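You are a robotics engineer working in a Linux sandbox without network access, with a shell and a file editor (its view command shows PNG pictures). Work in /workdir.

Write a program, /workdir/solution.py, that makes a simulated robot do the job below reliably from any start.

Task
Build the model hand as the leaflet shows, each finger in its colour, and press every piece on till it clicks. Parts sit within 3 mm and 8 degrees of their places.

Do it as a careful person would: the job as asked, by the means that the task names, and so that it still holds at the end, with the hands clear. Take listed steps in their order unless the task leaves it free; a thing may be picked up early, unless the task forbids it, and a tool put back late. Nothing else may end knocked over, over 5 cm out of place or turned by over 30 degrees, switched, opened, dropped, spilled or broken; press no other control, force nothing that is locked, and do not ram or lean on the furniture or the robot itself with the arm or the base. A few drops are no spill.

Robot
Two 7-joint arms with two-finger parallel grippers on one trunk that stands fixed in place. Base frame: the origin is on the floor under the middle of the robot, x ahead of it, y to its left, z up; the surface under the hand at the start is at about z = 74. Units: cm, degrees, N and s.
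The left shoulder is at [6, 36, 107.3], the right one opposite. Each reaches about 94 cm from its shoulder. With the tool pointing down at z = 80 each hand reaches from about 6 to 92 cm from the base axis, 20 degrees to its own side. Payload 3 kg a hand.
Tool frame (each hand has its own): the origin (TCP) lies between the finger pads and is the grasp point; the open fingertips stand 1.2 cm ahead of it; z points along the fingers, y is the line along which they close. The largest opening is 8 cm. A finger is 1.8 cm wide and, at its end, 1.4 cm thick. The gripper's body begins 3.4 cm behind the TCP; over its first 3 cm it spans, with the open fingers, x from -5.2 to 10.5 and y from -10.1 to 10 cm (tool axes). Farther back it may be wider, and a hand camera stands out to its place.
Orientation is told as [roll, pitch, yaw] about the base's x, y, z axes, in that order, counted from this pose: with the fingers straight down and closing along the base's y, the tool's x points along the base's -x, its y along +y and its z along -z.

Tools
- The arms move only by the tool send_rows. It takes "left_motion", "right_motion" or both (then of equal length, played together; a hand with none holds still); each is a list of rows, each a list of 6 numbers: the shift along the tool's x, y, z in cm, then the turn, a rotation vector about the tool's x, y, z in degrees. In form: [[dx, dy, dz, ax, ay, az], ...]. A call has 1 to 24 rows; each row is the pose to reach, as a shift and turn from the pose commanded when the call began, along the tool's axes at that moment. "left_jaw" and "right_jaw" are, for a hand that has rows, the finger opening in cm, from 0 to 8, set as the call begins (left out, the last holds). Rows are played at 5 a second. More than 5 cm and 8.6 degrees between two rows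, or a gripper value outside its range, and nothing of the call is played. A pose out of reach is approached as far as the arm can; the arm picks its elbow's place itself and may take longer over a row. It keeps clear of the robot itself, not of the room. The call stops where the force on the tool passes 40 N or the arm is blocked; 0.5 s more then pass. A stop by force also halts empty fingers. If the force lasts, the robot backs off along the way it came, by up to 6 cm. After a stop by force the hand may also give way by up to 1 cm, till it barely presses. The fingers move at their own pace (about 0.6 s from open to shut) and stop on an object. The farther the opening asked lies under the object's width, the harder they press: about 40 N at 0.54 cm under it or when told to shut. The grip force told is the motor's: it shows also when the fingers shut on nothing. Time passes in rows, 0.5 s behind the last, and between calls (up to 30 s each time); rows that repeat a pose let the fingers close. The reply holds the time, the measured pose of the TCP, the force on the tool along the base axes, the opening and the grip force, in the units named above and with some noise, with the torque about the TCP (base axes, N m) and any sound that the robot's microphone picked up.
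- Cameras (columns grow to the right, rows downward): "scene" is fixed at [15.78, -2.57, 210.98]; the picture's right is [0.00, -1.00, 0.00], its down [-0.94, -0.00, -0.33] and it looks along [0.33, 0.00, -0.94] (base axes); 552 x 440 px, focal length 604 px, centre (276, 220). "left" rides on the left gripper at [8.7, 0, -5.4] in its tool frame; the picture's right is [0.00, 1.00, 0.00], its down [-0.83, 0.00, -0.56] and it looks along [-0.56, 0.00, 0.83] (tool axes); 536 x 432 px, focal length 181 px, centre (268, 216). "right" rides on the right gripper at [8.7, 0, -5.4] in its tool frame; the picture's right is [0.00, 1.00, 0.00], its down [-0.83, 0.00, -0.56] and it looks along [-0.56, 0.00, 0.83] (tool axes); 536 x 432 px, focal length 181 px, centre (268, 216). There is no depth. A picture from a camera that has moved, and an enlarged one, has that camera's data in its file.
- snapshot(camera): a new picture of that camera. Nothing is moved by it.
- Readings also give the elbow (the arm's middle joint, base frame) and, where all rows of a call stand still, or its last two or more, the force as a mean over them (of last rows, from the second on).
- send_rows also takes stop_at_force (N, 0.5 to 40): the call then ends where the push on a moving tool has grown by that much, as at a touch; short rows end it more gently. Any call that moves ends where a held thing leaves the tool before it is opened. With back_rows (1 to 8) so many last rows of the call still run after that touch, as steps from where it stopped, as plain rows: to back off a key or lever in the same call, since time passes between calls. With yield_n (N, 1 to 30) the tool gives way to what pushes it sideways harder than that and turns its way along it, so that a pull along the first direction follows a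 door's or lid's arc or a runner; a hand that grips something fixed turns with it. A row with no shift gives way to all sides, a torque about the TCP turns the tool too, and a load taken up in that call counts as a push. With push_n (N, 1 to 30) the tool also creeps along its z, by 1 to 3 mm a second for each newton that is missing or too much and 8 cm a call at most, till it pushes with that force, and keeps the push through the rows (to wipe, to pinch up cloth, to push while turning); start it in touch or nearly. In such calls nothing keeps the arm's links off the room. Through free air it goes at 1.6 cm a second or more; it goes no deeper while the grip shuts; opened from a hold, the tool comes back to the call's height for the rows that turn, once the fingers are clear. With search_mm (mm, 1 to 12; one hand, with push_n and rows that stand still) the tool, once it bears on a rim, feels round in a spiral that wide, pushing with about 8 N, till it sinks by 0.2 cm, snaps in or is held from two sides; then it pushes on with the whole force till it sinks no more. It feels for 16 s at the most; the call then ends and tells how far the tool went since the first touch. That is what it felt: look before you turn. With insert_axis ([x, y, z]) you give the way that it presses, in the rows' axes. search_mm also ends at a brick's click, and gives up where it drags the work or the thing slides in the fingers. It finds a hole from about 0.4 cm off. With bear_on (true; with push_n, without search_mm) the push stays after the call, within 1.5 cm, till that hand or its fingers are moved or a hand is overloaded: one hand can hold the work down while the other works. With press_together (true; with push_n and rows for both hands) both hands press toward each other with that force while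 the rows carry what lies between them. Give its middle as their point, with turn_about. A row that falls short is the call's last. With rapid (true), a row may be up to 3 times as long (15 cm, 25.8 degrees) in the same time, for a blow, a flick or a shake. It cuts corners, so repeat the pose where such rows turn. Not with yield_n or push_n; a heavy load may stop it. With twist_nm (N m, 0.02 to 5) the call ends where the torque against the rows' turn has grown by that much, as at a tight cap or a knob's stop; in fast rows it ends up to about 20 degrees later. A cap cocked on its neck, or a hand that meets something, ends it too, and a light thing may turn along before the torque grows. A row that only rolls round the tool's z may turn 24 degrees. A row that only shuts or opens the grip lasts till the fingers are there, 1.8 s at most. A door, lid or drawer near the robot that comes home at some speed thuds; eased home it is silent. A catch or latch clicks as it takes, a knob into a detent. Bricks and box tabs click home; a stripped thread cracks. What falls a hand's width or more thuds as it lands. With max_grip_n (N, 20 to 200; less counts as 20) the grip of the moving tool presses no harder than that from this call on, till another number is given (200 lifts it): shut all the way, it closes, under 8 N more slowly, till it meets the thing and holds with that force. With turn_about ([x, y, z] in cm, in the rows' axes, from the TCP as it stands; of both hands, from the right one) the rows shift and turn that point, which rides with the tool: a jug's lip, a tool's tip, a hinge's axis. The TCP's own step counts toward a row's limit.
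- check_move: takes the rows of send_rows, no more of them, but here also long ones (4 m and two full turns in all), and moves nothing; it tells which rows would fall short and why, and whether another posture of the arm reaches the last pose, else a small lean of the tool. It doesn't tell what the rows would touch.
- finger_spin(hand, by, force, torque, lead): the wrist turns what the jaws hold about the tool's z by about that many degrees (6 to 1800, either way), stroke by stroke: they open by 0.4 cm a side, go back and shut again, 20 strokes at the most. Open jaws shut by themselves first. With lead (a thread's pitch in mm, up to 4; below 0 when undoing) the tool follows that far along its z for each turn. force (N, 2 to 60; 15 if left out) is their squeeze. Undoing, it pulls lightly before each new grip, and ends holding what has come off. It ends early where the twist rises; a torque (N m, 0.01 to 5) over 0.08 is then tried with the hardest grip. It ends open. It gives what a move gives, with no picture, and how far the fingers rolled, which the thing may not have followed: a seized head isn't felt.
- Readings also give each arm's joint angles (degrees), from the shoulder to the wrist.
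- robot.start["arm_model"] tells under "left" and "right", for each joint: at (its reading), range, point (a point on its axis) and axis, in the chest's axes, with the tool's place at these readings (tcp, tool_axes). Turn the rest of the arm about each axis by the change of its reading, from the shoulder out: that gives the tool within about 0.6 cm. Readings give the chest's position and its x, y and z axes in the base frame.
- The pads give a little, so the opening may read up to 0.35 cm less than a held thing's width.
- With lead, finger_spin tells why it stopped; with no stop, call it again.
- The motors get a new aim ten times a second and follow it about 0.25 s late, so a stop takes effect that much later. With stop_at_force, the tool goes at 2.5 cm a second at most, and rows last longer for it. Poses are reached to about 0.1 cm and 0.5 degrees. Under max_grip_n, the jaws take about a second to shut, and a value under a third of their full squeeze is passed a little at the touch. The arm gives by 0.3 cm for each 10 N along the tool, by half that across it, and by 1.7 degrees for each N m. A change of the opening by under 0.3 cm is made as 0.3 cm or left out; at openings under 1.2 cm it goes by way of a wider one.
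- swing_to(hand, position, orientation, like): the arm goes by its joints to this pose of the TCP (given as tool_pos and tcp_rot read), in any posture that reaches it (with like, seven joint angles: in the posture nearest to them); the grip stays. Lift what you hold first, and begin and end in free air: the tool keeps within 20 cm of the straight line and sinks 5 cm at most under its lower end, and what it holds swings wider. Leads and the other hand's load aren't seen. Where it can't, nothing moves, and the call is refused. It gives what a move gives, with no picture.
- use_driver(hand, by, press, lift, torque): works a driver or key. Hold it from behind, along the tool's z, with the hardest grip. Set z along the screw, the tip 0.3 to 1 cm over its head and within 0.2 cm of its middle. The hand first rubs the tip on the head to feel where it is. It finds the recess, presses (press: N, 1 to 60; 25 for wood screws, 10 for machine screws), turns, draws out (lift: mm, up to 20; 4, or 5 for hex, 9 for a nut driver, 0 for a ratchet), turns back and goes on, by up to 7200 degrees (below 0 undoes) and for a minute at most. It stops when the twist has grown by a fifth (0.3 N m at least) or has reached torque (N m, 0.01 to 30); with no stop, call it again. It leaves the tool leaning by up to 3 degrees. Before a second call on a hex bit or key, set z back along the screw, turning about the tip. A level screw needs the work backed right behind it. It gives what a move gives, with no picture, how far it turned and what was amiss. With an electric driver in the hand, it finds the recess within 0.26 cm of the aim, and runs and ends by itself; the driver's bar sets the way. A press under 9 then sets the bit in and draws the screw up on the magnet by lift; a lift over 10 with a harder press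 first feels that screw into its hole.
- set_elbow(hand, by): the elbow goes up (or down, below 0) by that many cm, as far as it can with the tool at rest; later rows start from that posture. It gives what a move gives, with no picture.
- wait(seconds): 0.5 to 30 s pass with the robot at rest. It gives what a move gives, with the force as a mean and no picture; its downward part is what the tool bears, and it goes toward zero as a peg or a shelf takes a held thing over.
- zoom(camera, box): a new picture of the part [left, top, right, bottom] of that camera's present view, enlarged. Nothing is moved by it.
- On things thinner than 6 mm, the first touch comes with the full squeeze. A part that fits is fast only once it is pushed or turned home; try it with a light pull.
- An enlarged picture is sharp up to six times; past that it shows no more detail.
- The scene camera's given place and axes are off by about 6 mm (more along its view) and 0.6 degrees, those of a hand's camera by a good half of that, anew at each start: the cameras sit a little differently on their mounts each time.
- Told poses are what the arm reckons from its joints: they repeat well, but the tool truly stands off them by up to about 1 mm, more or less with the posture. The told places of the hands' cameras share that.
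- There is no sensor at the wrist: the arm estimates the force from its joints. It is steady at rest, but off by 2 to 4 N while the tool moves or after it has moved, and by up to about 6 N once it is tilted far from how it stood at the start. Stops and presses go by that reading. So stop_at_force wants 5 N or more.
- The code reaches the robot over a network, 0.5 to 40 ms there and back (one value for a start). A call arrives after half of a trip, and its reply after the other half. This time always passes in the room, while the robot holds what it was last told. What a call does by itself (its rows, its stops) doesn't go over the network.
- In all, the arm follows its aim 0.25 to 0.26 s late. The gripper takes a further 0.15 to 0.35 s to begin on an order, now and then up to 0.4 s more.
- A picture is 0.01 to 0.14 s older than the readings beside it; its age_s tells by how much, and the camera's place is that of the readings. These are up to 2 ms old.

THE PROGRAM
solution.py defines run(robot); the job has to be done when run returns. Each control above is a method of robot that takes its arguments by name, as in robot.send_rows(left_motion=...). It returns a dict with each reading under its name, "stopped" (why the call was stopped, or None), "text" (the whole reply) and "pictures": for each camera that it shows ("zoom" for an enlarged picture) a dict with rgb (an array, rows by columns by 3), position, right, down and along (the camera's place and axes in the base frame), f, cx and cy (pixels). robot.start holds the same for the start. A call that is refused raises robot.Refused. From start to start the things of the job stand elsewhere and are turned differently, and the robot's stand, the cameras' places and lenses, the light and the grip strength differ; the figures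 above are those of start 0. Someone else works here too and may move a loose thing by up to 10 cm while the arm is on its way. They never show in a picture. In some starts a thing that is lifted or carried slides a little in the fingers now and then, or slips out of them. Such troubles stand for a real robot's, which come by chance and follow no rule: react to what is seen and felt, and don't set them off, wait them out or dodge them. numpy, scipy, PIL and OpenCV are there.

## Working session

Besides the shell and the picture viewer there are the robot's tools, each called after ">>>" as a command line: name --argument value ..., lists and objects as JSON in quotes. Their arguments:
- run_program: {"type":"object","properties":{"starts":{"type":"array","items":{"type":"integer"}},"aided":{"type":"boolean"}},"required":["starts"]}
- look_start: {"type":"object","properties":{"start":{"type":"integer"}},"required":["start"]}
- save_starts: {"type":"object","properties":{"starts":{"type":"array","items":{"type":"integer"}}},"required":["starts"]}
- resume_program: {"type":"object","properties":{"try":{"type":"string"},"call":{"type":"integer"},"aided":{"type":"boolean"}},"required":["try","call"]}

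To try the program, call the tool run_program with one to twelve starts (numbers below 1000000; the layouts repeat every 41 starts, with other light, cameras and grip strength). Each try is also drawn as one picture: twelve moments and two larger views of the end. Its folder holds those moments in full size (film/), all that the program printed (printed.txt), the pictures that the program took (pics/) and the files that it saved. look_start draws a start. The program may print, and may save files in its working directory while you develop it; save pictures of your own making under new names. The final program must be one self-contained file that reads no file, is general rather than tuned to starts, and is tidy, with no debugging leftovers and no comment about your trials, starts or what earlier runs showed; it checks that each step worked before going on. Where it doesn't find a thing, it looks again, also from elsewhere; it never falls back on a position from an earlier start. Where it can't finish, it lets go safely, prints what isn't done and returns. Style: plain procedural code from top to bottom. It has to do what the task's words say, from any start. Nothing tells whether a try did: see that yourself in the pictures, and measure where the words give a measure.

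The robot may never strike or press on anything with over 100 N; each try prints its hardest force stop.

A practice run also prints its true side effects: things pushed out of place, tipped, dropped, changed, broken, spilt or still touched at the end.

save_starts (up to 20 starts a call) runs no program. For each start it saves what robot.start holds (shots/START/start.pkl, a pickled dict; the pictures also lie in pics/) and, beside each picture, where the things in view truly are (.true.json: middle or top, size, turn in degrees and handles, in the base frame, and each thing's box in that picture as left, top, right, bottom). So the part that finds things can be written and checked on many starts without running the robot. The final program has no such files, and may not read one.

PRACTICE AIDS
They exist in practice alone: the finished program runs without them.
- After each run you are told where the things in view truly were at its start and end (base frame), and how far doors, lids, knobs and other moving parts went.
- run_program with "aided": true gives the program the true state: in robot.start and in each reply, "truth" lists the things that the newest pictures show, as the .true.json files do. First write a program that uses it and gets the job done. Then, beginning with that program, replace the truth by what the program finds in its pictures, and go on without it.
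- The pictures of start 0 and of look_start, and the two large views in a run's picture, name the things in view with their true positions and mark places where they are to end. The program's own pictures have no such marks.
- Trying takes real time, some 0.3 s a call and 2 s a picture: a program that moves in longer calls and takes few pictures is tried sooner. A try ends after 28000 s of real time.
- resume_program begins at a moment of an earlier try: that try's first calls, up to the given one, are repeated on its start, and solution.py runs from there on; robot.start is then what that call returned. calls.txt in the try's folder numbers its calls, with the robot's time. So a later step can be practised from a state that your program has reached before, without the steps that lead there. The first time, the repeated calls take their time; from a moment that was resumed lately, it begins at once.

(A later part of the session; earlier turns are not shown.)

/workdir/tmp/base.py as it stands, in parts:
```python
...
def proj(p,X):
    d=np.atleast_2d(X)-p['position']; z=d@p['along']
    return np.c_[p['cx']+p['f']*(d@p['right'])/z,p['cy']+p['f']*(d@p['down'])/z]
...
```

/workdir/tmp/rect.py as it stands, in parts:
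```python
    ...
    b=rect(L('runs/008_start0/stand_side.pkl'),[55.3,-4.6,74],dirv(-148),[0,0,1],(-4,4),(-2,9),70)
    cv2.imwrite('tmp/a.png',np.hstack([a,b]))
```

>>> run_program --starts '[0,1,3,5,7,8,12,14,18,24,30,31]' --aided true

```text
start 0: the program ran to its end; ended at 45 s after 50 calls; force stops 0; side effects: none; picture: runs/014_start0/film.png
truly, at the start (base frame, cm): wrist stand middle [55.3, -4.6, 77.8], turned -148.0 degrees; printed palm middle [88.6, -25.2, 75.2], turned 135.0 degrees; red knuckle joint middle [62.1, 34.4, 75.0], turned 57.0 degrees; red finger tip middle [73.3, -7.9, 74.9], turned 170.0 degrees; orange knuckle joint middle [76.1, 7.8, 74.9], turned -56.0 degrees; orange finger joint middle [68.4, -2.7, 74.9], turned 2.0 degrees; orange finger tip middle [73.0, 16.3, 74.8], turned -172.0 degrees; yellow knuckle joint middle [60.5, -17.9, 74.9], turned 86.0 degrees; yellow finger joint middle [78.0, 14.1, 74.9], turned -46.0 degrees; yellow finger tip middle [69.9, -15.9, 74.8], turned -98.0 degrees; green knuckle joint middle [50.5, -22.6, 74.9], turned -157.0 degrees; green finger joint middle [51.9, 24.9, 74.9], turned 142.0 degrees; green finger tip middle [70.6, 10.4, 74.8], turned -73.0 degrees; blue knuckle joint middle [75.8, -13.9, 74.9], turned 118.0 degrees; blue finger joint middle [55.8, -39.3, 74.8], turned 149.0 degrees; blue finger tip middle [68.0, 5.3, 74.7], turned -64.0 degrees
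truly, at the end (base frame, cm): wrist stand middle [55.3, -4.6, 77.8], turned -148.0 degrees; printed palm middle [88.6, -25.2, 75.2], turned 135.0 degrees; red knuckle joint middle [62.1, 34.4, 75.0], turned 57.0 degrees; red finger tip middle [73.3, -7.9, 74.9], turned 170.0 degrees; orange knuckle joint middle [76.1, 7.8, 74.9], turned -56.0 degrees; orange finger joint middle [68.4, -2.7, 74.9], turned 2.0 degrees; orange finger tip middle [73.0, 16.3, 74.8], turned -172.0 degrees; yellow knuckle joint middle [60.5, -17.9, 74.9], turned 86.0 degrees; yellow finger joint middle [78.0, 14.1, 74.9], turned -46.0 degrees; yellow finger tip middle [69.9, -15.9, 74.8], turned -98.0 degrees; green knuckle joint middle [50.5, -22.6, 74.9], turned -157.0 degrees; green finger joint middle [51.9, 24.9, 74.9], turned 142.0 degrees; green finger tip middle [70.6, 10.4, 74.8], turned -73.0 degrees; blue knuckle joint middle [75.8, -13.9, 74.9], turned 118.0 degrees; blue finger joint middle [55.8, -39.3, 74.8], turned 149.0 degrees; blue finger tip middle [68.0, 5.3, 74.7], turned -64.0 degrees
swing right [ 43.8 -22.  102.6] [  16.  -32.    1.  168.  -39.   15. -127.] -> [17.0, -32.3, 0.5, 167.7, -40.1, 15.0, -126.3] [43.82, -22.03, 102.67] None 4.0 2.5
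swing left [ 43.8  22.  102.6] [  16.  -32.    1.  168.  -39.   15. -127.] -> [16.6, -32.3, 0.9, 167.8, -39.5, 14.6, -126.6] [43.82, 22.02, 102.64] None 8.1 2.2
goto right [ 71.84 -22.   102.64] -> [71.86, -21.97, 102.63] [-0.4, 34.0, 179.9] None [] 1.42
goto left [ 71.84  22.   102.64] -> [71.87, 21.86, 102.51] [0.1, 34.0, 179.8] None [] 1.3
goto right [69.14 -7.9  83.54] -> [69.21, -7.97, 83.58] [0.3, 34.2, 179.9] None [] 1.06
goto right [64.24 -2.7  83.54] -> [64.21, -2.76, 83.52] [0.0, 34.2, 179.9] None [] 0.6
goto right [ 56.34 -17.9   83.54] -> [56.37, -17.84, 83.56] [-0.1, 34.1, 179.9] None [] 1.35
goto right [ 65.74 -15.9   83.44] -> [65.75, -15.8, 83.43] [0.1, 34.1, -179.7] None [] 0.93
goto right [ 46.34 -22.6   83.54] -> [46.3, -22.65, 83.46] [-0.4, 34.2, -180.0] None [] 1.12
goto right [ 71.64 -13.9   83.54] -> [71.72, -13.93, 83.6] [0.3, 34.2, -179.8] None [] 1.3
goto right [ 51.64 -39.3   83.44] -> [51.53, -39.3, 83.33] [0.1, 34.5, 179.9] None [] 3.12
goto right [ 55.84 -35.   102.64] -> [55.86, -35.03, 102.73] [-0.3, 33.8, 179.6] None [] 1.28
goto left [57.94 34.4  83.64] -> [57.9, 34.45, 83.73] [-0.1, 34.2, 180.0] None [] 1.19
goto left [71.94  7.8  83.54] -> [71.99, 7.8, 83.47] [-0.4, 34.0, -179.9] None [] 1.38
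goto left [68.84 16.3  83.44] -> [68.82, 16.23, 83.4] [0.4, 34.3, 179.7] None [] 0.82
goto left [73.84 14.1  83.54] -> [73.81, 14.2, 83.52] [-0.1, 34.0, -180.0] None [] 0.7
goto left [47.74 24.9  83.54] -> [47.88, 24.93, 83.49] [0.3, 34.4, -179.8] None [] 2.48
goto left [66.44 10.4  83.44] -> [66.36, 10.35, 83.4] [-0.3, 34.1, -179.9] None [] 1.21
goto left [63.84  5.3  83.34] -> [63.8, 5.35, 83.34] [-0.2, 34.1, 179.7] None [] 0.63
goto left [ 55.84  35.   102.64] -> [55.82, 34.95, 102.51] [0.2, 34.4, 180.0] None [] 2.49

start 1: the program ran to its end; ended at 14 s after 20 calls; force stops 0; side effects: none; picture: runs/014_start1/film.png
truly, at the start (base frame, cm): wrist stand middle [54.0, 3.4, 77.8], turned -95.0 degrees; printed palm middle [81.5, -32.0, 75.2], turned 133.0 degrees; red knuckle joint middle [76.1, 32.2, 75.1], turned -170.0 degrees; red finger tip middle [70.1, -10.9, 74.9], turned 146.0 degrees; orange knuckle joint middle [70.1, 13.5, 75.8], turned 88.0 degrees; orange finger joint middle [62.6, -36.5, 74.9], turned 115.0 degrees; orange finger tip middle [56.0, 36.2, 74.8], turned 157.0 degrees; yellow knuckle joint middle [83.2, 2.3, 74.9], turned -126.0 degrees; yellow finger joint middle [64.9, 19.9, 75.8], turned -87.0 degrees; yellow finger tip middle [62.8, -8.5, 74.8], turned -113.0 degrees; green knuckle joint middle [72.5, -4.0, 74.9], turned 81.0 degrees; green finger joint middle [76.2, 10.7, 74.9], turned 159.0 degrees; green finger tip middle [79.5, 25.0, 74.8], turned 114.0 degrees; blue knuckle joint middle [89.3, -15.6, 74.9], turned -150.0 degrees; blue finger joint middle [64.9, -16.5, 74.8], turned 97.0 degrees; blue finger tip middle [50.5, 20.3, 74.7], turned -5.0 degrees
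truly, at the end (base frame, cm): wrist stand middle [54.0, 3.4, 77.8], turned -95.0 degrees; printed palm middle [81.5, -32.0, 75.2], turned 133.0 degrees; red knuckle joint middle [76.1, 32.2, 75.1], turned -170.0 degrees; red finger tip middle [70.1, -10.9, 74.9], turned 146.0 degrees; orange knuckle joint middle [70.1, 13.5, 75.8], turned 88.0 degrees; orange finger joint middle [62.6, -36.5, 74.9], turned 115.0 degrees; orange finger tip middle [56.0, 36.2, 74.8], turned 157.0 degrees; yellow knuckle joint middle [83.2, 2.3, 74.9], turned -126.0 degrees; yellow finger joint middle [64.9, 19.9, 75.8], turned -87.0 degrees; yellow finger tip middle [62.8, -8.5, 74.8], turned -113.0 degrees; green knuckle joint middle [72.5, -4.0, 74.9], turned 81.0 degrees; green finger joint middle [76.2, 10.7, 74.9], turned 159.0 degrees; green finger tip middle [79.5, 25.0, 74.8], turned 114.0 degrees; blue knuckle joint middle [89.3, -15.6, 74.9], turned -150.0 degrees; blue finger joint middle [64.9, -16.5, 74.8], turned 97.0 degrees; blue finger tip middle [50.5, 20.3, 74.7], turned -5.0 degrees
swing right [ 43.8 -22.  102.6] [  16.  -32.    1.  168.  -39.   15. -127.] -> [16.2, -32.2, 1.4, 167.8, -39.1, 14.6, -126.9] [43.85, -22.05, 102.6] None 4.6 2.5
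swing left [ 43.8  22.  102.6] [  16.  -32.    1.  168.  -39.   15. -127.] -> [17.7, -32.1, -0.1, 167.5, -40.4, 15.5, -126.0] [43.8, 21.97, 102.6] None 8.6 2.6
goto right [ 71.84 -22.   102.64] -> [71.84, -21.96, 102.63] [-0.1, 33.9, -180.0] None [] 1.12
goto left [ 71.84  22.   102.64] -> [71.86, 21.99, 102.66] [0.2, 34.2, -179.8] None [] 1.51

start 3: the program ran to its end; ended at 12 s after 20 calls; force stops 0; side effects: none; picture: runs/014_start3/film.png
truly, at the start (base frame, cm): wrist stand middle [71.6, -4.3, 77.8], turned 162.0 degrees; printed palm middle [75.1, -19.7, 75.8], turned 86.0 degrees; red knuckle joint middle [55.7, 12.1, 75.0], turned 6.0 degrees; red finger tip middle [79.5, 6.8, 74.9], turned -20.0 degrees; orange knuckle joint middle [81.7, 21.0, 74.9], turned 38.0 degrees; orange finger joint middle [56.4, -26.0, 74.9], turned -150.0 degrees; orange finger tip middle [61.9, 33.2, 74.8], turned 99.0 degrees; yellow knuckle joint middle [80.7, -36.7, 74.9], turned 124.0 degrees; yellow finger joint middle [59.5, 23.0, 74.9], turned -70.0 degrees; yellow finger tip middle [52.8, -20.7, 74.8], turned -16.0 degrees; green knuckle joint middle [54.0, -3.5, 74.9], turned 5.0 degrees; green finger joint middle [57.1, 5.6, 74.9], turned -45.0 degrees; green finger tip middle [58.2, -11.9, 74.8], turned -78.0 degrees; blue knuckle joint middle [64.2, -29.3, 75.8], turned -140.0 degrees; blue finger joint middle [74.2, -24.3, 74.8], turned 6.0 degrees; blue finger tip middle [73.2, 15.0, 75.6], turned 20.0 degrees
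truly, at the end (base frame, cm): wrist stand middle [71.6, -4.3, 77.8], turned 162.0 degrees; printed palm middle [75.1, -19.7, 75.8], turned 86.0 degrees; red knuckle joint middle [55.7, 12.1, 75.0], turned 6.0 degrees; red finger tip middle [79.5, 6.8, 74.9], turned -20.0 degrees; orange knuckle joint middle [81.7, 21.0, 74.9], turned 38.0 degrees; orange finger joint middle [56.4, -26.0, 74.9], turned -150.0 degrees; orange finger tip middle [61.9, 33.2, 74.8], turned 99.0 degrees; yellow knuckle joint middle [80.7, -36.7, 74.9], turned 124.0 degrees; yellow finger joint middle [59.5, 23.0, 74.9], turned -70.0 degrees; yellow finger tip middle [52.8, -20.7, 74.8], turned -16.0 degrees; green knuckle joint middle [54.0, -3.5, 74.9], turned 5.0 degrees; green finger joint middle [57.1, 5.6, 74.9], turned -45.0 degrees; green finger tip middle [58.2, -11.9, 74.8], turned -78.0 degrees; blue knuckle joint middle [64.2, -29.3, 75.8], turned -140.0 degrees; blue finger joint middle [74.2, -24.3, 74.8], turned 6.0 degrees; blue finger tip middle [73.2, 15.0, 75.6], turned 20.0 degrees
swing right [ 43.8 -22.  102.6] [  16.  -32.    1.  168.  -39.   15. -127.] -> [16.5, -32.1, 1.1, 167.7, -39.4, 14.8, -126.8] [43.86, -22.02, 102.6] None 4.0 2.4
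swing left [ 43.8  22.  102.6] [  16.  -32.    1.  168.  -39.   15. -127.] -> [17.2, -32.2, 0.1, 167.7, -40.0, 14.8, -126.3] [43.86, 22.02, 102.65] None 7.9 2.3
goto right [ 71.84 -22.   102.64] -> [71.85, -21.97, 102.63] [-0.2, 34.0, 179.8] None [] 1.0
goto left [ 71.84  22.   102.64] -> [71.77, 21.91, 102.69] [-0.2, 34.1, 179.8] None [] 1.31

start 5: the program ran to its end; ended at 12 s after 20 calls; force stops 0; side effects: none; picture: runs/014_start5/film.png
truly, at the start (base frame, cm): wrist stand middle [65.3, -9.2, 77.8], turned -92.0 degrees; printed palm middle [83.6, -43.2, 75.2], turned -161.0 degrees; red knuckle joint middle [60.9, 12.3, 75.1], turned -147.0 degrees; red finger tip middle [77.9, 1.0, 74.9], turned 172.0 degrees; orange knuckle joint middle [45.7, 19.6, 74.9], turned -168.0 degrees; orange finger joint middle [60.3, -21.8, 74.9], turned -9.0 degrees; orange finger tip middle [74.0, -20.4, 74.8], turned -18.0 degrees; yellow knuckle joint middle [63.3, -28.5, 75.8], turned -113.0 degrees; yellow finger joint middle [72.8, -12.6, 74.9], turned -153.0 degrees; yellow finger tip middle [78.2, -10.1, 74.8], turned -140.0 degrees; green knuckle joint middle [53.7, -28.5, 74.9], turned 45.0 degrees; green finger joint middle [55.9, -13.8, 74.9], turned 128.0 degrees; green finger tip middle [80.8, -14.5, 74.8], turned 138.0 degrees; blue knuckle joint middle [61.1, -38.6, 74.9], turned 30.0 degrees; blue finger joint middle [57.7, 2.0, 74.8], turned -113.0 degrees; blue finger tip middle [73.2, 28.3, 74.7], turned 33.0 degrees
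truly, at the end (base frame, cm): wrist stand middle [65.3, -9.2, 77.8], turned -92.0 degrees; printed palm middle [83.6, -43.2, 75.2], turned -161.0 degrees; red knuckle joint middle [60.9, 12.3, 75.1], turned -147.0 degrees; red finger tip middle [77.9, 1.0, 74.9], turned 172.0 degrees; orange knuckle joint middle [45.7, 19.6, 74.9], turned -168.0 degrees; orange finger joint middle [60.3, -21.8, 74.9], turned -9.0 degrees; orange finger tip middle [74.0, -20.4, 74.8], turned -18.0 degrees; yellow knuckle joint middle [63.3, -28.5, 75.8], turned -113.0 degrees; yellow finger joint middle [72.8, -12.6, 74.9], turned -153.0 degrees; yellow finger tip middle [78.2, -10.1, 74.8], turned -140.0 degrees; green knuckle joint middle [53.7, -28.5, 74.9], turned 45.0 degrees; green finger joint middle [55.9, -13.8, 74.9], turned 128.0 degrees; green finger tip middle [80.8, -14.5, 74.8], turned 138.0 degrees; blue finger joint middle [57.7, 2.0, 74.8], turned -113.0 degrees; blue finger tip middle [73.2, 28.3, 74.7], turned 33.0 degrees; dowel board middle [73.4, 17.6, 74.8], turned -51.0 degrees
swing right [ 43.8 -22.  102.6] [  16.  -32.    1.  168.  -39.   15. -127.] -> [17.2, -32.1, 0.1, 167.7, -40.5, 14.5, -126.0] [43.86, -21.99, 102.62] None 3.8 2.2
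swing left [ 43.8  22.  102.6] [  16.  -32.    1.  168.  -39.   15. -127.] -> [16.2, -32.2, 1.4, 167.8, -38.9, 14.5, -127.2] [43.86, 22.03, 102.65] None 8.0 2.3
goto right [ 71.84 -22.   102.64] -> [71.84, -22.04, 102.53] [0.2, 34.0, -179.8] None [] 1.53
goto left [ 71.84  22.   102.64] -> [71.83, 22.03, 102.69] [0.0, 34.0, -180.0] None [] 1.58

start 7: the program ran to its end; ended at 13 s after 20 calls; force stops 0; side effects: none; picture: runs/014_start7/film.png
truly, at the start (base frame, cm): wrist stand middle [70.5, -13.2, 77.8], turned -1.0 degrees; printed palm middle [81.1, -38.5, 75.5], turned 139.0 degrees; red knuckle joint middle [54.6, 5.7, 75.0], turned 149.0 degrees; red finger tip middle [65.3, 24.1, 75.8], turned -38.0 degrees; orange knuckle joint middle [67.0, 33.6, 74.9], turned -72.0 degrees; orange finger joint middle [65.2, -40.6, 74.9], turned 86.0 degrees; orange finger tip middle [75.0, 13.1, 74.8], turned 105.0 degrees; yellow knuckle joint middle [67.2, 0.0, 74.9], turned 93.0 degrees; yellow finger joint middle [55.6, 11.4, 74.9], turned 30.0 degrees; yellow finger tip middle [51.3, -27.5, 74.8], turned -45.0 degrees; green knuckle joint middle [54.9, -20.5, 75.0], turned -169.0 degrees; green finger joint middle [78.2, -4.5, 74.9], turned 89.0 degrees; green finger tip middle [68.7, 14.7, 75.7], turned 119.0 degrees; blue knuckle joint middle [56.7, 1.0, 74.9], turned -32.0 degrees; blue finger joint middle [49.4, -17.5, 74.8], turned 12.0 degrees; blue finger tip middle [76.3, 9.4, 74.7], turned 119.0 degrees
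truly, at the end (base frame, cm): wrist stand middle [70.5, -13.2, 77.8], turned -1.0 degrees; printed palm middle [81.1, -38.5, 75.5], turned 139.0 degrees; red knuckle joint middle [54.6, 5.7, 75.0], turned 149.0 degrees; red finger tip middle [65.3, 24.1, 75.8], turned -38.0 degrees; orange knuckle joint middle [67.0, 33.6, 74.9], turned -72.0 degrees; orange finger joint middle [65.2, -40.6, 74.9], turned 86.0 degrees; orange finger tip middle [75.0, 13.1, 74.8], turned 105.0 degrees; yellow knuckle joint middle [67.2, 0.0, 74.9], turned 93.0 degrees; yellow finger joint middle [55.6, 11.4, 74.9], turned 30.0 degrees; yellow finger tip middle [51.3, -27.5, 74.8], turned -45.0 degrees; green knuckle joint middle [54.9, -20.5, 75.0], turned -169.0 degrees; green finger joint middle [78.2, -4.5, 74.9], turned 89.0 degrees; green finger tip middle [68.7, 14.7, 75.7], turned 119.0 degrees; blue knuckle joint middle [56.7, 1.0, 74.9], turned -32.0 degrees; blue finger joint middle [49.4, -17.5, 74.8], turned 12.0 degrees; blue finger tip middle [76.3, 9.4, 74.7], turned 119.0 degrees
swing right [ 43.8 -22.  102.6] [  16.  -32.    1.  168.  -39.   15. -127.] -> [16.7, -32.3, 0.7, 167.9, -39.1, 14.5, -127.2] [43.8, -22.05, 102.64] None 3.9 2.2
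swing left [ 43.8  22.  102.6] [  16.  -32.    1.  168.  -39.   15. -127.] -> [16.7, -32.1, 0.8, 167.7, -39.2, 14.8, -127.1] [43.85, 22.01, 102.65] None 7.9 2.6
goto right [ 71.84 -22.   102.64] -> [71.86, -21.95, 102.7] [0.3, 34.0, -179.7] None [] 1.29
goto left [ 71.84  22.   102.64] -> [71.88, 22.02, 102.63] [0.0, 33.9, 179.9] None [] 1.3

start 8: the program ran to its end; ended at 12 s after 20 calls; force stops 0; side effects: none; picture: runs/014_start8/film.png
truly, at the start (base frame, cm): wrist stand middle [62.7, -4.0, 77.8], turned 2.0 degrees; printed palm middle [73.1, -26.7, 79.3], turned -90.0 degrees; red knuckle joint middle [54.6, 20.6, 75.0], turned 81.0 degrees; red finger tip middle [55.3, 27.4, 74.9], turned 108.0 degrees; orange knuckle joint middle [66.8, 9.1, 75.8], turned -111.0 degrees; orange finger joint middle [50.0, -20.2, 75.8], turned -13.0 degrees; orange finger tip middle [37.3, 12.1, 74.8], turned 147.0 degrees; yellow knuckle joint middle [69.1, -38.5, 74.9], turned -61.0 degrees; yellow finger joint middle [77.1, 22.3, 74.9], turned -23.0 degrees; yellow finger tip middle [83.5, -28.6, 74.8], turned -14.0 degrees; green knuckle joint middle [66.7, -14.2, 74.9], turned 75.0 degrees; green finger joint middle [77.0, 11.9, 74.9], turned 109.0 degrees; green finger tip middle [71.0, 30.4, 74.8], turned 4.0 degrees; blue knuckle joint middle [85.3, -19.3, 74.9], turned 172.0 degrees; blue finger joint middle [54.8, 8.6, 74.8], turned -58.0 degrees; blue finger tip middle [66.3, 20.6, 75.6], turned 132.0 degrees
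truly, at the end (base frame, cm): wrist stand middle [62.7, -4.0, 77.8], turned 2.0 degrees; printed palm middle [73.1, -26.7, 79.3], turned -90.0 degrees; red knuckle joint middle [54.6, 20.6, 75.0], turned 81.0 degrees; red finger tip middle [55.3, 27.4, 74.9], turned 108.0 degrees; orange knuckle joint middle [66.8, 9.1, 75.8], turned -111.0 degrees; orange finger joint middle [50.0, -20.2, 75.8], turned -13.0 degrees; orange finger tip middle [37.3, 12.1, 74.8], turned 147.0 degrees; yellow knuckle joint middle [69.1, -38.5, 74.9], turned -61.0 degrees; yellow finger joint middle [77.1, 22.3, 74.9], turned -23.0 degrees; yellow finger tip middle [83.5, -28.6, 74.8], turned -14.0 degrees; green knuckle joint middle [66.7, -14.2, 74.9], turned 75.0 degrees; green finger joint middle [77.0, 11.9, 74.9], turned 109.0 degrees; green finger tip middle [71.0, 30.4, 74.8], turned 4.0 degrees; blue knuckle joint middle [85.3, -19.3, 74.9], turned 172.0 degrees; blue finger joint middle [54.8, 8.6, 74.8], turned -58.0 degrees; blue finger tip middle [66.3, 20.6, 75.6], turned 132.0 degrees
swing right [ 43.8 -22.  102.6] [  16.  -32.    1.  168.  -39.   15. -127.] -> [16.9, -32.1, 0.7, 167.6, -39.9, 15.2, -126.1] [43.85, -21.97, 102.63] None 4.2 2.6
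swing left [ 43.8  22.  102.6] [  16.  -32.    1.  168.  -39.   15. -127.] -> [16.7, -32.3, 0.9, 167.7, -40.0, 14.9, -126.1] [43.84, 22.02, 102.68] None 7.9 2.1
goto right [ 71.84 -22.   102.64] -> [71.83, -22.2, 102.69] [0.2, 34.0, 179.8] None [] 1.34
goto left [ 71.84  22.   102.64] -> [71.81, 21.89, 102.6] [0.2, 34.0, 179.9] None [] 1.49

start 12: the program ran to its end; ended at 12 s after 20 calls; force stops 0; side effects: none; picture: runs/014_start12/film.png
truly, at the start (base frame, cm): wrist stand middle [67.6, -1.6, 77.8], turned -149.0 degrees; printed palm middle [92.9, -25.9, 75.5], turned -125.0 degrees; red knuckle joint middle [83.4, 13.9, 75.0], turned -99.0 degrees; red finger tip middle [79.5, 27.1, 74.9], turned 144.0 degrees; orange knuckle joint middle [82.7, -0.8, 74.9], turned -70.0 degrees; orange finger joint middle [56.2, -22.5, 74.9], turned 117.0 degrees; orange finger tip middle [76.6, 18.8, 74.8], turned -37.0 degrees; yellow knuckle joint middle [81.5, 4.6, 74.9], turned 102.0 degrees; yellow finger joint middle [64.5, 16.4, 75.8], turned -166.0 degrees; yellow finger tip middle [54.4, -13.1, 74.8], turned 110.0 degrees; green knuckle joint middle [74.7, -40.3, 74.9], turned 105.0 degrees; green finger joint middle [61.8, 28.7, 75.8], turned -65.0 degrees; green finger tip middle [60.4, 10.9, 75.7], turned -104.0 degrees; blue knuckle joint middle [57.4, -40.0, 74.9], turned 84.0 degrees; blue finger joint middle [77.1, -16.7, 74.8], turned 39.0 degrees; blue finger tip middle [42.1, 14.0, 74.7], turned -30.0 degrees
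truly, at the end (base frame, cm): wrist stand middle [67.6, -1.6, 77.8], turned -149.0 degrees; printed palm middle [92.9, -25.9, 75.5], turned -125.0 degrees; red knuckle joint middle [83.4, 13.9, 75.0], turned -99.0 degrees; red finger tip middle [79.5, 27.1, 74.9], turned 144.0 degrees; orange knuckle joint middle [82.7, -0.8, 74.9], turned -70.0 degrees; orange finger joint middle [56.2, -22.5, 74.9], turned 117.0 degrees; orange finger tip middle [76.6, 18.8, 74.8], turned -37.0 degrees; yellow knuckle joint middle [81.5, 4.6, 74.9], turned 102.0 degrees; yellow finger joint middle [64.5, 16.4, 75.8], turned -166.0 degrees; yellow finger tip middle [54.4, -13.1, 74.8], turned 110.0 degrees; green knuckle joint middle [74.7, -40.3, 74.9], turned 105.0 degrees; green finger joint middle [61.8, 28.7, 75.8], turned -65.0 degrees; green finger tip middle [60.4, 10.9, 75.7], turned -104.0 degrees; blue finger joint middle [77.1, -16.7, 74.8], turned 39.0 degrees; blue finger tip middle [42.1, 14.0, 74.7], turned -30.0 degrees; dowel board middle [65.8, 19.9, 74.8], turned -93.0 degrees
swing right [ 43.8 -22.  102.6] [  16.  -32.    1.  168.  -39.   15. -127.] -> [16.4, -32.1, 1.4, 167.7, -38.8, 14.9, -127.2] [43.84, -21.95, 102.61] None 4.2 2.7
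swing left [ 43.8  22.  102.6] [  16.  -32.    1.  168.  -39.   15. -127.] -> [17.2, -32.2, 0.3, 167.7, -39.5, 14.9, -126.8] [43.83, 22.02, 102.68] None 8.1 2.3
goto right [ 71.84 -22.   102.64] -> [71.87, -22.07, 102.84] [0.1, 34.3, -180.0] None [] 1.17
goto left [ 71.84  22.   102.64] -> [71.83, 21.91, 102.66] [-0.1, 34.2, 179.9] None [] 1.32

start 14: the program ran to its end; ended at 12 s after 20 calls; force stops 0; side effects: none; picture: runs/014_start14/film.png
truly, at the start (base frame, cm): wrist stand middle [70.8, -9.4, 77.8], turned 75.0 degrees; printed palm middle [53.6, -34.4, 75.2], turned 70.0 degrees; red knuckle joint middle [64.8, 6.0, 75.0], turned 114.0 degrees; red finger tip middle [84.7, 0.3, 74.9], turned -88.0 degrees; orange knuckle joint middle [57.4, 4.0, 74.9], turned 125.0 degrees; orange finger joint middle [83.8, -5.1, 74.9], turned -159.0 degrees; orange finger tip middle [71.6, -21.3, 74.8], turned -170.0 degrees; yellow knuckle joint middle [84.4, -18.3, 74.9], turned 0.0 degrees; yellow finger joint middle [60.2, -3.4, 74.9], turned 70.0 degrees; yellow finger tip middle [78.2, -44.9, 74.8], turned 45.0 degrees; green knuckle joint middle [73.7, -27.3, 75.8], turned -5.0 degrees; green finger joint middle [59.8, -7.4, 74.9], turned 172.0 degrees; green finger tip middle [77.4, 16.3, 75.7], turned -98.0 degrees; blue knuckle joint middle [91.7, -21.4, 74.9], turned 152.0 degrees; blue finger joint middle [63.8, -22.4, 74.8], turned 64.0 degrees; blue finger tip middle [80.9, 11.4, 75.6], turned 63.0 degrees
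truly, at the end (base frame, cm): wrist stand middle [70.8, -9.4, 77.8], turned 75.0 degrees; printed palm middle [53.6, -34.4, 75.2], turned 70.0 degrees; red knuckle joint middle [64.8, 6.0, 75.0], turned 114.0 degrees; red finger tip middle [84.7, 0.3, 74.9], turned -88.0 degrees; orange knuckle joint middle [57.4, 4.0, 74.9], turned 125.0 degrees; orange finger joint middle [83.8, -5.1, 74.9], turned -159.0 degrees; orange finger tip middle [71.6, -21.3, 74.8], turned -170.0 degrees; yellow knuckle joint middle [84.4, -18.3, 74.9], turned 0.0 degrees; yellow finger joint middle [60.2, -3.4, 74.9], turned 70.0 degrees; yellow finger tip middle [78.2, -44.9, 74.8], turned 45.0 degrees; green knuckle joint middle [73.7, -27.3, 75.8], turned -5.0 degrees; green finger joint middle [59.8, -7.4, 74.9], turned 172.0 degrees; green finger tip middle [77.4, 16.3, 75.7], turned -98.0 degrees; blue knuckle joint middle [91.7, -21.4, 74.9], turned 152.0 degrees; blue finger joint middle [63.8, -22.4, 74.8], turned 64.0 degrees; blue finger tip middle [80.9, 11.4, 75.6], turned 63.0 degrees
swing right [ 43.8 -22.  102.6] [  16.  -32.    1.  168.  -39.   15. -127.] -> [17.6, -32.2, -0.2, 167.7, -40.3, 15.0, -126.4] [43.82, -21.98, 102.67] None 3.8 2.0
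swing left [ 43.8  22.  102.6] [  16.  -32.    1.  168.  -39.   15. -127.] -> [16.9, -32.2, 0.8, 167.6, -39.3, 15.2, -126.8] [43.86, 21.99, 102.63] None 8.0 2.3
goto right [ 71.84 -22.   102.64] -> [71.87, -22.11, 102.64] [0.1, 34.0, 179.7] None [] 1.25
goto left [ 71.84  22.   102.64] -> [71.85, 22.0, 102.84] [0.5, 34.3, -179.7] None [] 1.32

start 18: the program ran to its end; ended at 13 s after 20 calls; force stops 0; side effects: none; picture: runs/014_start18/film.png
truly, at the start (base frame, cm): wrist stand middle [56.6, -16.4, 77.8], turned 156.0 degrees; printed palm middle [81.5, -28.3, 79.3], turned -90.0 degrees; red knuckle joint middle [60.1, 22.4, 75.0], turned 34.0 degrees; red finger tip middle [77.7, 20.1, 75.8], turned 24.0 degrees; orange knuckle joint middle [52.9, 25.7, 74.9], turned -171.0 degrees; orange finger joint middle [84.7, -38.1, 74.9], turned 28.0 degrees; orange finger tip middle [76.2, 4.5, 75.0], turned 68.0 degrees; yellow knuckle joint middle [50.7, -35.8, 74.9], turned -104.0 degrees; yellow finger joint middle [83.5, 6.8, 74.9], turned 124.0 degrees; yellow finger tip middle [74.8, -20.2, 74.8], turned 89.0 degrees; green knuckle joint middle [78.3, -12.3, 74.9], turned -59.0 degrees; green finger joint middle [64.1, 29.3, 74.9], turned -94.0 degrees; green finger tip middle [76.0, -4.4, 74.8], turned -159.0 degrees; blue knuckle joint middle [77.5, -38.2, 74.9], turned -27.0 degrees; blue finger joint middle [82.2, -19.1, 74.8], turned 99.0 degrees; blue finger tip middle [59.6, 13.3, 74.7], turned -20.0 degrees
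truly, at the end (base frame, cm): wrist stand middle [56.6, -16.4, 77.8], turned 156.0 degrees; printed palm middle [81.5, -28.3, 79.3], turned -90.0 degrees; red knuckle joint middle [60.1, 22.4, 75.0], turned 34.0 degrees; red finger tip middle [77.7, 20.1, 75.8], turned 24.0 degrees; orange knuckle joint middle [52.9, 25.7, 74.9], turned -171.0 degrees; orange finger joint middle [84.7, -38.1, 74.9], turned 28.0 degrees; orange finger tip middle [76.2, 4.5, 75.0], turned 68.0 degrees; yellow knuckle joint middle [50.7, -35.8, 74.9], turned -104.0 degrees; yellow finger joint middle [83.5, 6.8, 74.9], turned 124.0 degrees; yellow finger tip middle [74.8, -20.2, 74.8], turned 89.0 degrees; green knuckle joint middle [78.3, -12.3, 74.9], turned -59.0 degrees; green finger joint middle [64.1, 29.3, 74.9], turned -94.0 degrees; green finger tip middle [76.0, -4.4, 74.8], turned -159.0 degrees; blue knuckle joint middle [77.5, -38.2, 74.9], turned -27.0 degrees; blue finger joint middle [82.2, -19.1, 74.8], turned 99.0 degrees; blue finger tip middle [59.6, 13.3, 74.7], turned -20.0 degrees
swing right [ 43.8 -22.  102.6] [  16.  -32.    1.  168.  -39.   15. -127.] -> [16.9, -32.1, 0.6, 167.6, -40.2, 15.0, -126.0] [43.89, -22.04, 102.62] None 4.0 2.5
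swing left [ 43.8  22.  102.6] [  16.  -32.    1.  168.  -39.   15. -127.] -> [16.5, -32.2, 1.0, 167.8, -39.3, 14.4, -126.9] [43.87, 22.03, 102.67] None 8.1 2.5
goto right [ 71.84 -22.   102.64] -> [71.8, -21.8, 102.64] [0.1, 34.0, -179.9] None [] 1.07
goto left [ 71.84  22.   102.64] -> [71.86, 21.92, 102.56] [-0.2, 34.1, 179.8] None [] 1.67

start 24: the program ran to its end; ended at 12 s after 20 calls; force stops 0; side effects: none; picture: runs/014_start24/film.png
truly, at the start (base frame, cm): wrist stand middle [59.4, 10.1, 77.8], turned 178.0 degrees; printed palm middle [65.8, -5.9, 75.7], turned -94.0 degrees; red knuckle joint middle [57.7, 27.6, 75.9], turned 60.0 degrees; red finger tip middle [73.1, 15.1, 74.9], turned 179.0 degrees; orange knuckle joint middle [76.4, 20.8, 74.9], turned 105.0 degrees; orange finger joint middle [55.3, -4.1, 74.9], turned -8.0 degrees; orange finger tip middle [51.9, -2.8, 74.8], turned 167.0 degrees; yellow knuckle joint middle [86.7, -17.0, 74.9], turned -33.0 degrees; yellow finger joint middle [49.3, 8.3, 74.9], turned 137.0 degrees; yellow finger tip middle [73.9, 2.4, 74.8], turned -89.0 degrees; green knuckle joint middle [51.3, -19.0, 74.9], turned -179.0 degrees; green finger joint middle [74.4, 6.9, 74.9], turned 9.0 degrees; green finger tip middle [50.4, 29.7, 75.7], turned -42.0 degrees; blue knuckle joint middle [57.5, -29.1, 74.9], turned -85.0 degrees; blue finger joint middle [72.7, -22.2, 74.8], turned 96.0 degrees; blue finger tip middle [66.3, 27.8, 74.7], turned -24.0 degrees
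truly, at the end (base frame, cm): wrist stand middle [59.4, 10.1, 77.8], turned 178.0 degrees; printed palm middle [65.8, -5.9, 75.7], turned -94.0 degrees; red knuckle joint middle [57.7, 27.6, 75.9], turned 60.0 degrees; red finger tip middle [73.1, 15.1, 74.9], turned 179.0 degrees; orange knuckle joint middle [76.4, 20.8, 74.9], turned 105.0 degrees; orange finger joint middle [55.3, -4.1, 74.9], turned -8.0 degrees; orange finger tip middle [51.9, -2.8, 74.8], turned 167.0 degrees; yellow knuckle joint middle [86.7, -17.0, 74.9], turned -33.0 degrees; yellow finger joint middle [49.3, 8.3, 74.9], turned 137.0 degrees; yellow finger tip middle [73.9, 2.4, 74.8], turned -89.0 degrees; green knuckle joint middle [51.3, -19.0, 74.9], turned -179.0 degrees; green finger joint middle [74.4, 6.9, 74.9], turned 9.0 degrees; green finger tip middle [50.4, 29.7, 75.7], turned -42.0 degrees; blue knuckle joint middle [57.5, -29.1, 74.9], turned -85.0 degrees; blue finger joint middle [72.7, -22.2, 74.8], turned 96.0 degrees; blue finger tip middle [66.3, 27.8, 74.7], turned -24.0 degrees
swing right [ 43.8 -22.  102.6] [  16.  -32.    1.  168.  -39.   15. -127.] -> [16.1, -32.2, 1.4, 167.8, -39.6, 14.4, -126.4] [43.85, -22.05, 102.61] None 4.5 2.7
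swing left [ 43.8  22.  102.6] [  16.  -32.    1.  168.  -39.   15. -127.] -> [16.7, -32.3, 1.1, 167.8, -38.5, 14.8, -127.7] [43.83, 21.96, 102.7] None 8.1 2.0
goto right [ 71.84 -22.   102.64] -> [71.88, -21.84, 102.55] [0.1, 34.0, -179.7] None [] 1.26
goto left [ 71.84  22.   102.64] -> [71.85, 22.0, 102.64] [0.0, 34.2, -179.8] None [] 1.14

start 30: the program ran to its end; ended at 12 s after 20 calls; force stops 0; side effects: none; picture: runs/014_start30/film.png
truly, at the start (base frame, cm): wrist stand middle [61.8, -5.3, 77.8], turned -81.0 degrees; printed palm middle [76.3, -15.2, 78.8], turned -125.0 degrees; red knuckle joint middle [49.8, -3.2, 75.0], turned 48.0 degrees; red finger tip middle [76.7, 25.3, 74.9], turned -118.0 degrees; orange knuckle joint middle [73.2, 6.3, 74.9], turned 155.0 degrees; orange finger joint middle [74.4, 0.2, 74.9], turned -124.0 degrees; orange finger tip middle [64.9, 37.0, 74.8], turned 16.0 degrees; yellow knuckle joint middle [44.6, 3.4, 74.9], turned -35.0 degrees; yellow finger joint middle [52.8, 14.4, 74.9], turned -167.0 degrees; yellow finger tip middle [50.0, -29.1, 74.8], turned -98.0 degrees; green knuckle joint middle [78.6, -32.8, 74.9], turned -90.0 degrees; green finger joint middle [64.3, 14.7, 75.8], turned 50.0 degrees; green finger tip middle [66.0, 21.2, 75.7], turned 128.0 degrees; blue knuckle joint middle [67.9, -29.3, 74.9], turned -152.0 degrees; blue finger joint middle [64.2, -40.8, 74.8], turned 36.0 degrees; blue finger tip middle [45.6, 23.1, 74.7], turned 28.0 degrees
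truly, at the end (base frame, cm): wrist stand middle [61.8, -5.3, 77.8], turned -81.0 degrees; printed palm middle [76.3, -15.2, 78.8], turned -125.0 degrees; red knuckle joint middle [49.8, -3.2, 75.0], turned 48.0 degrees; red finger tip middle [76.7, 25.3, 74.9], turned -118.0 degrees; orange knuckle joint middle [73.2, 6.3, 74.9], turned 155.0 degrees; orange finger joint middle [74.4, 0.2, 74.9], turned -124.0 degrees; orange finger tip middle [64.9, 37.0, 74.8], turned 16.0 degrees; yellow knuckle joint middle [44.6, 3.4, 74.9], turned -35.0 degrees; yellow finger joint middle [52.8, 14.4, 74.9], turned -167.0 degrees; yellow finger tip middle [50.0, -29.1, 74.8], turned -98.0 degrees; green knuckle joint middle [78.6, -32.8, 74.9], turned -90.0 degrees; green finger joint middle [64.3, 14.7, 75.8], turned 50.0 degrees; green finger tip middle [66.0, 21.2, 75.7], turned 128.0 degrees; blue knuckle joint middle [67.9, -29.3, 74.9], turned -152.0 degrees; blue finger joint middle [64.2, -40.8, 74.8], turned 36.0 degrees; blue finger tip middle [45.6, 23.1, 74.7], turned 28.0 degrees
swing right [ 43.8 -22.  102.6] [  16.  -32.    1.  168.  -39.   15. -127.] -> [17.0, -32.1, 0.6, 167.7, -39.4, 15.0, -126.8] [43.83, -22.01, 102.6] None 4.2 2.2
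swing left [ 43.8  22.  102.6] [  16.  -32.    1.  168.  -39.   15. -127.] -> [16.9, -32.1, 0.5, 167.6, -40.3, 14.7, -126.0] [43.88, 21.98, 102.67] None 8.0 1.9
goto right [ 71.84 -22.   102.64] -> [71.86, -22.09, 102.7] [-0.1, 34.2, 179.8] None [] 1.26
goto left [ 71.84  22.   102.64] -> [71.77, 21.97, 102.57] [0.1, 34.0, -180.0] None [] 1.26

start 31: the program ran to its end; ended at 12 s after 20 calls; force stops 0; side effects: none; picture: runs/014_start31/film.png
truly, at the start (base frame, cm): wrist stand middle [38.9, 13.5, 77.8], turned -95.0 degrees; printed palm middle [87.8, -21.2, 75.6], turned 38.0 degrees; red knuckle joint middle [77.4, 25.6, 75.0], turned -109.0 degrees; red finger tip middle [49.8, 11.7, 74.9], turned 33.0 degrees; orange knuckle joint middle [72.4, 5.6, 74.9], turned -86.0 degrees; orange finger joint middle [58.4, -3.7, 74.9], turned 28.0 degrees; orange finger tip middle [73.8, 20.4, 74.8], turned 146.0 degrees; yellow knuckle joint middle [78.5, 0.2, 74.9], turned 177.0 degrees; yellow finger joint middle [79.0, 16.9, 74.9], turned -159.0 degrees; yellow finger tip middle [70.3, -17.3, 74.8], turned 112.0 degrees; green knuckle joint middle [72.6, -5.8, 74.9], turned 96.0 degrees; green finger joint middle [78.0, 4.2, 74.9], turned 110.0 degrees; green finger tip middle [52.3, -1.0, 74.8], turned 72.0 degrees; blue knuckle joint middle [71.4, -31.9, 74.9], turned 66.0 degrees; blue finger joint middle [64.9, -21.6, 75.4], turned -74.0 degrees; blue finger tip middle [62.1, 1.0, 74.7], turned -111.0 degrees
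truly, at the end (base frame, cm): wrist stand middle [38.9, 13.5, 77.8], turned -95.0 degrees; printed palm middle [87.8, -21.2, 75.6], turned 38.0 degrees; red knuckle joint middle [77.4, 25.6, 75.0], turned -109.0 degrees; red finger tip middle [49.8, 11.7, 74.9], turned 33.0 degrees; orange knuckle joint middle [72.4, 5.6, 74.9], turned -86.0 degrees; orange finger joint middle [58.4, -3.7, 74.9], turned 28.0 degrees; orange finger tip middle [73.8, 20.4, 74.8], turned 146.0 degrees; yellow knuckle joint middle [78.5, 0.2, 74.9], turned 177.0 degrees; yellow finger joint middle [79.0, 16.9, 74.9], turned -159.0 degrees; yellow finger tip middle [70.3, -17.3, 74.8], turned 112.0 degrees; green knuckle joint middle [72.6, -5.8, 74.9], turned 96.0 degrees; green finger joint middle [78.0, 4.2, 74.9], turned 110.0 degrees; green finger tip middle [52.3, -1.0, 74.8], turned 72.0 degrees; blue knuckle joint middle [71.4, -31.9, 74.9], turned 66.0 degrees; blue finger joint middle [64.9, -21.6, 75.4], turned -74.0 degrees; blue finger tip middle [62.1, 1.0, 74.7], turned -111.0 degrees
swing right [ 43.8 -22.  102.6] [  16.  -32.    1.  168.  -39.   15. -127.] -> [17.3, -32.2, 0.1, 167.7, -40.6, 14.9, -125.8] [43.81, -22.0, 102.64] None 4.1 2.3
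swing left [ 43.8  22.  102.6] [  16.  -32.    1.  168.  -39.   15. -127.] -> [16.6, -32.2, 1.1, 167.7, -39.1, 14.8, -127.0] [43.82, 21.96, 102.65] None 7.7 2.1
goto right [ 71.84 -22.   102.64] -> [71.85, -21.87, 102.59] [-0.1, 34.1, 179.9] None [] 1.87
goto left [ 71.84  22.   102.64] -> [71.89, 21.94, 102.68] [0.0, 33.9, 180.0] None [] 1.37
```

```bash
cd /workdir; cat > tmp/v.py <<'E'
import sys; sys.path.insert(0,'tmp')
from rect import *
def top(p,z,s=6):
    xs=np.arange(105,20,-1/s); ys=np.arange(65,-65,-1/s)
    Y,X=np.meshgrid(ys,xs); P=np.stack([X,Y,X*0+z],-1)
    uv=(proj(p,P.reshape(-1,3))-0.5).reshape(*X.shape,2).astype(np.float32)
    ok=(uv[...,0]>0)&(uv[...,0]<535)&(uv[...,1]>0)&(uv[...,1]<431)
    return cv2.remap(p['rgb'][:,:,::-1].copy(),uv[...,0],uv[...,1],cv2.INTER_LINEAR),ok,np.hypot(X-p['position'][0]-3,Y-p['position'][1])
ims=[]
for s in (3,5,7,14,24,31):
    D=pickle.load(open(f'runs/014_start{s}/survey.pkl','rb')); best=None
    for h,_,ps in D['views']:
        for k,p in enumerate(ps):
            im,ok,d=top(p,74); d=np.where(ok,d+(30 if k==0 else 0),1e9)
            if best is None: best,bd=im,d
            else: m=d<bd; best[m]=im[m]; bd[m]=d[m]
    cv2.putText(best,str(s),(5,25),0,1,(0,0,255),2); ims.append(best)
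cv2.imwrite('tmp/a.png',np.vstack([np.hstack(ims[i:i+2]) for i in (0,2,4)]))
E
python3 tmp/v.py
```

```text
(no output)
```

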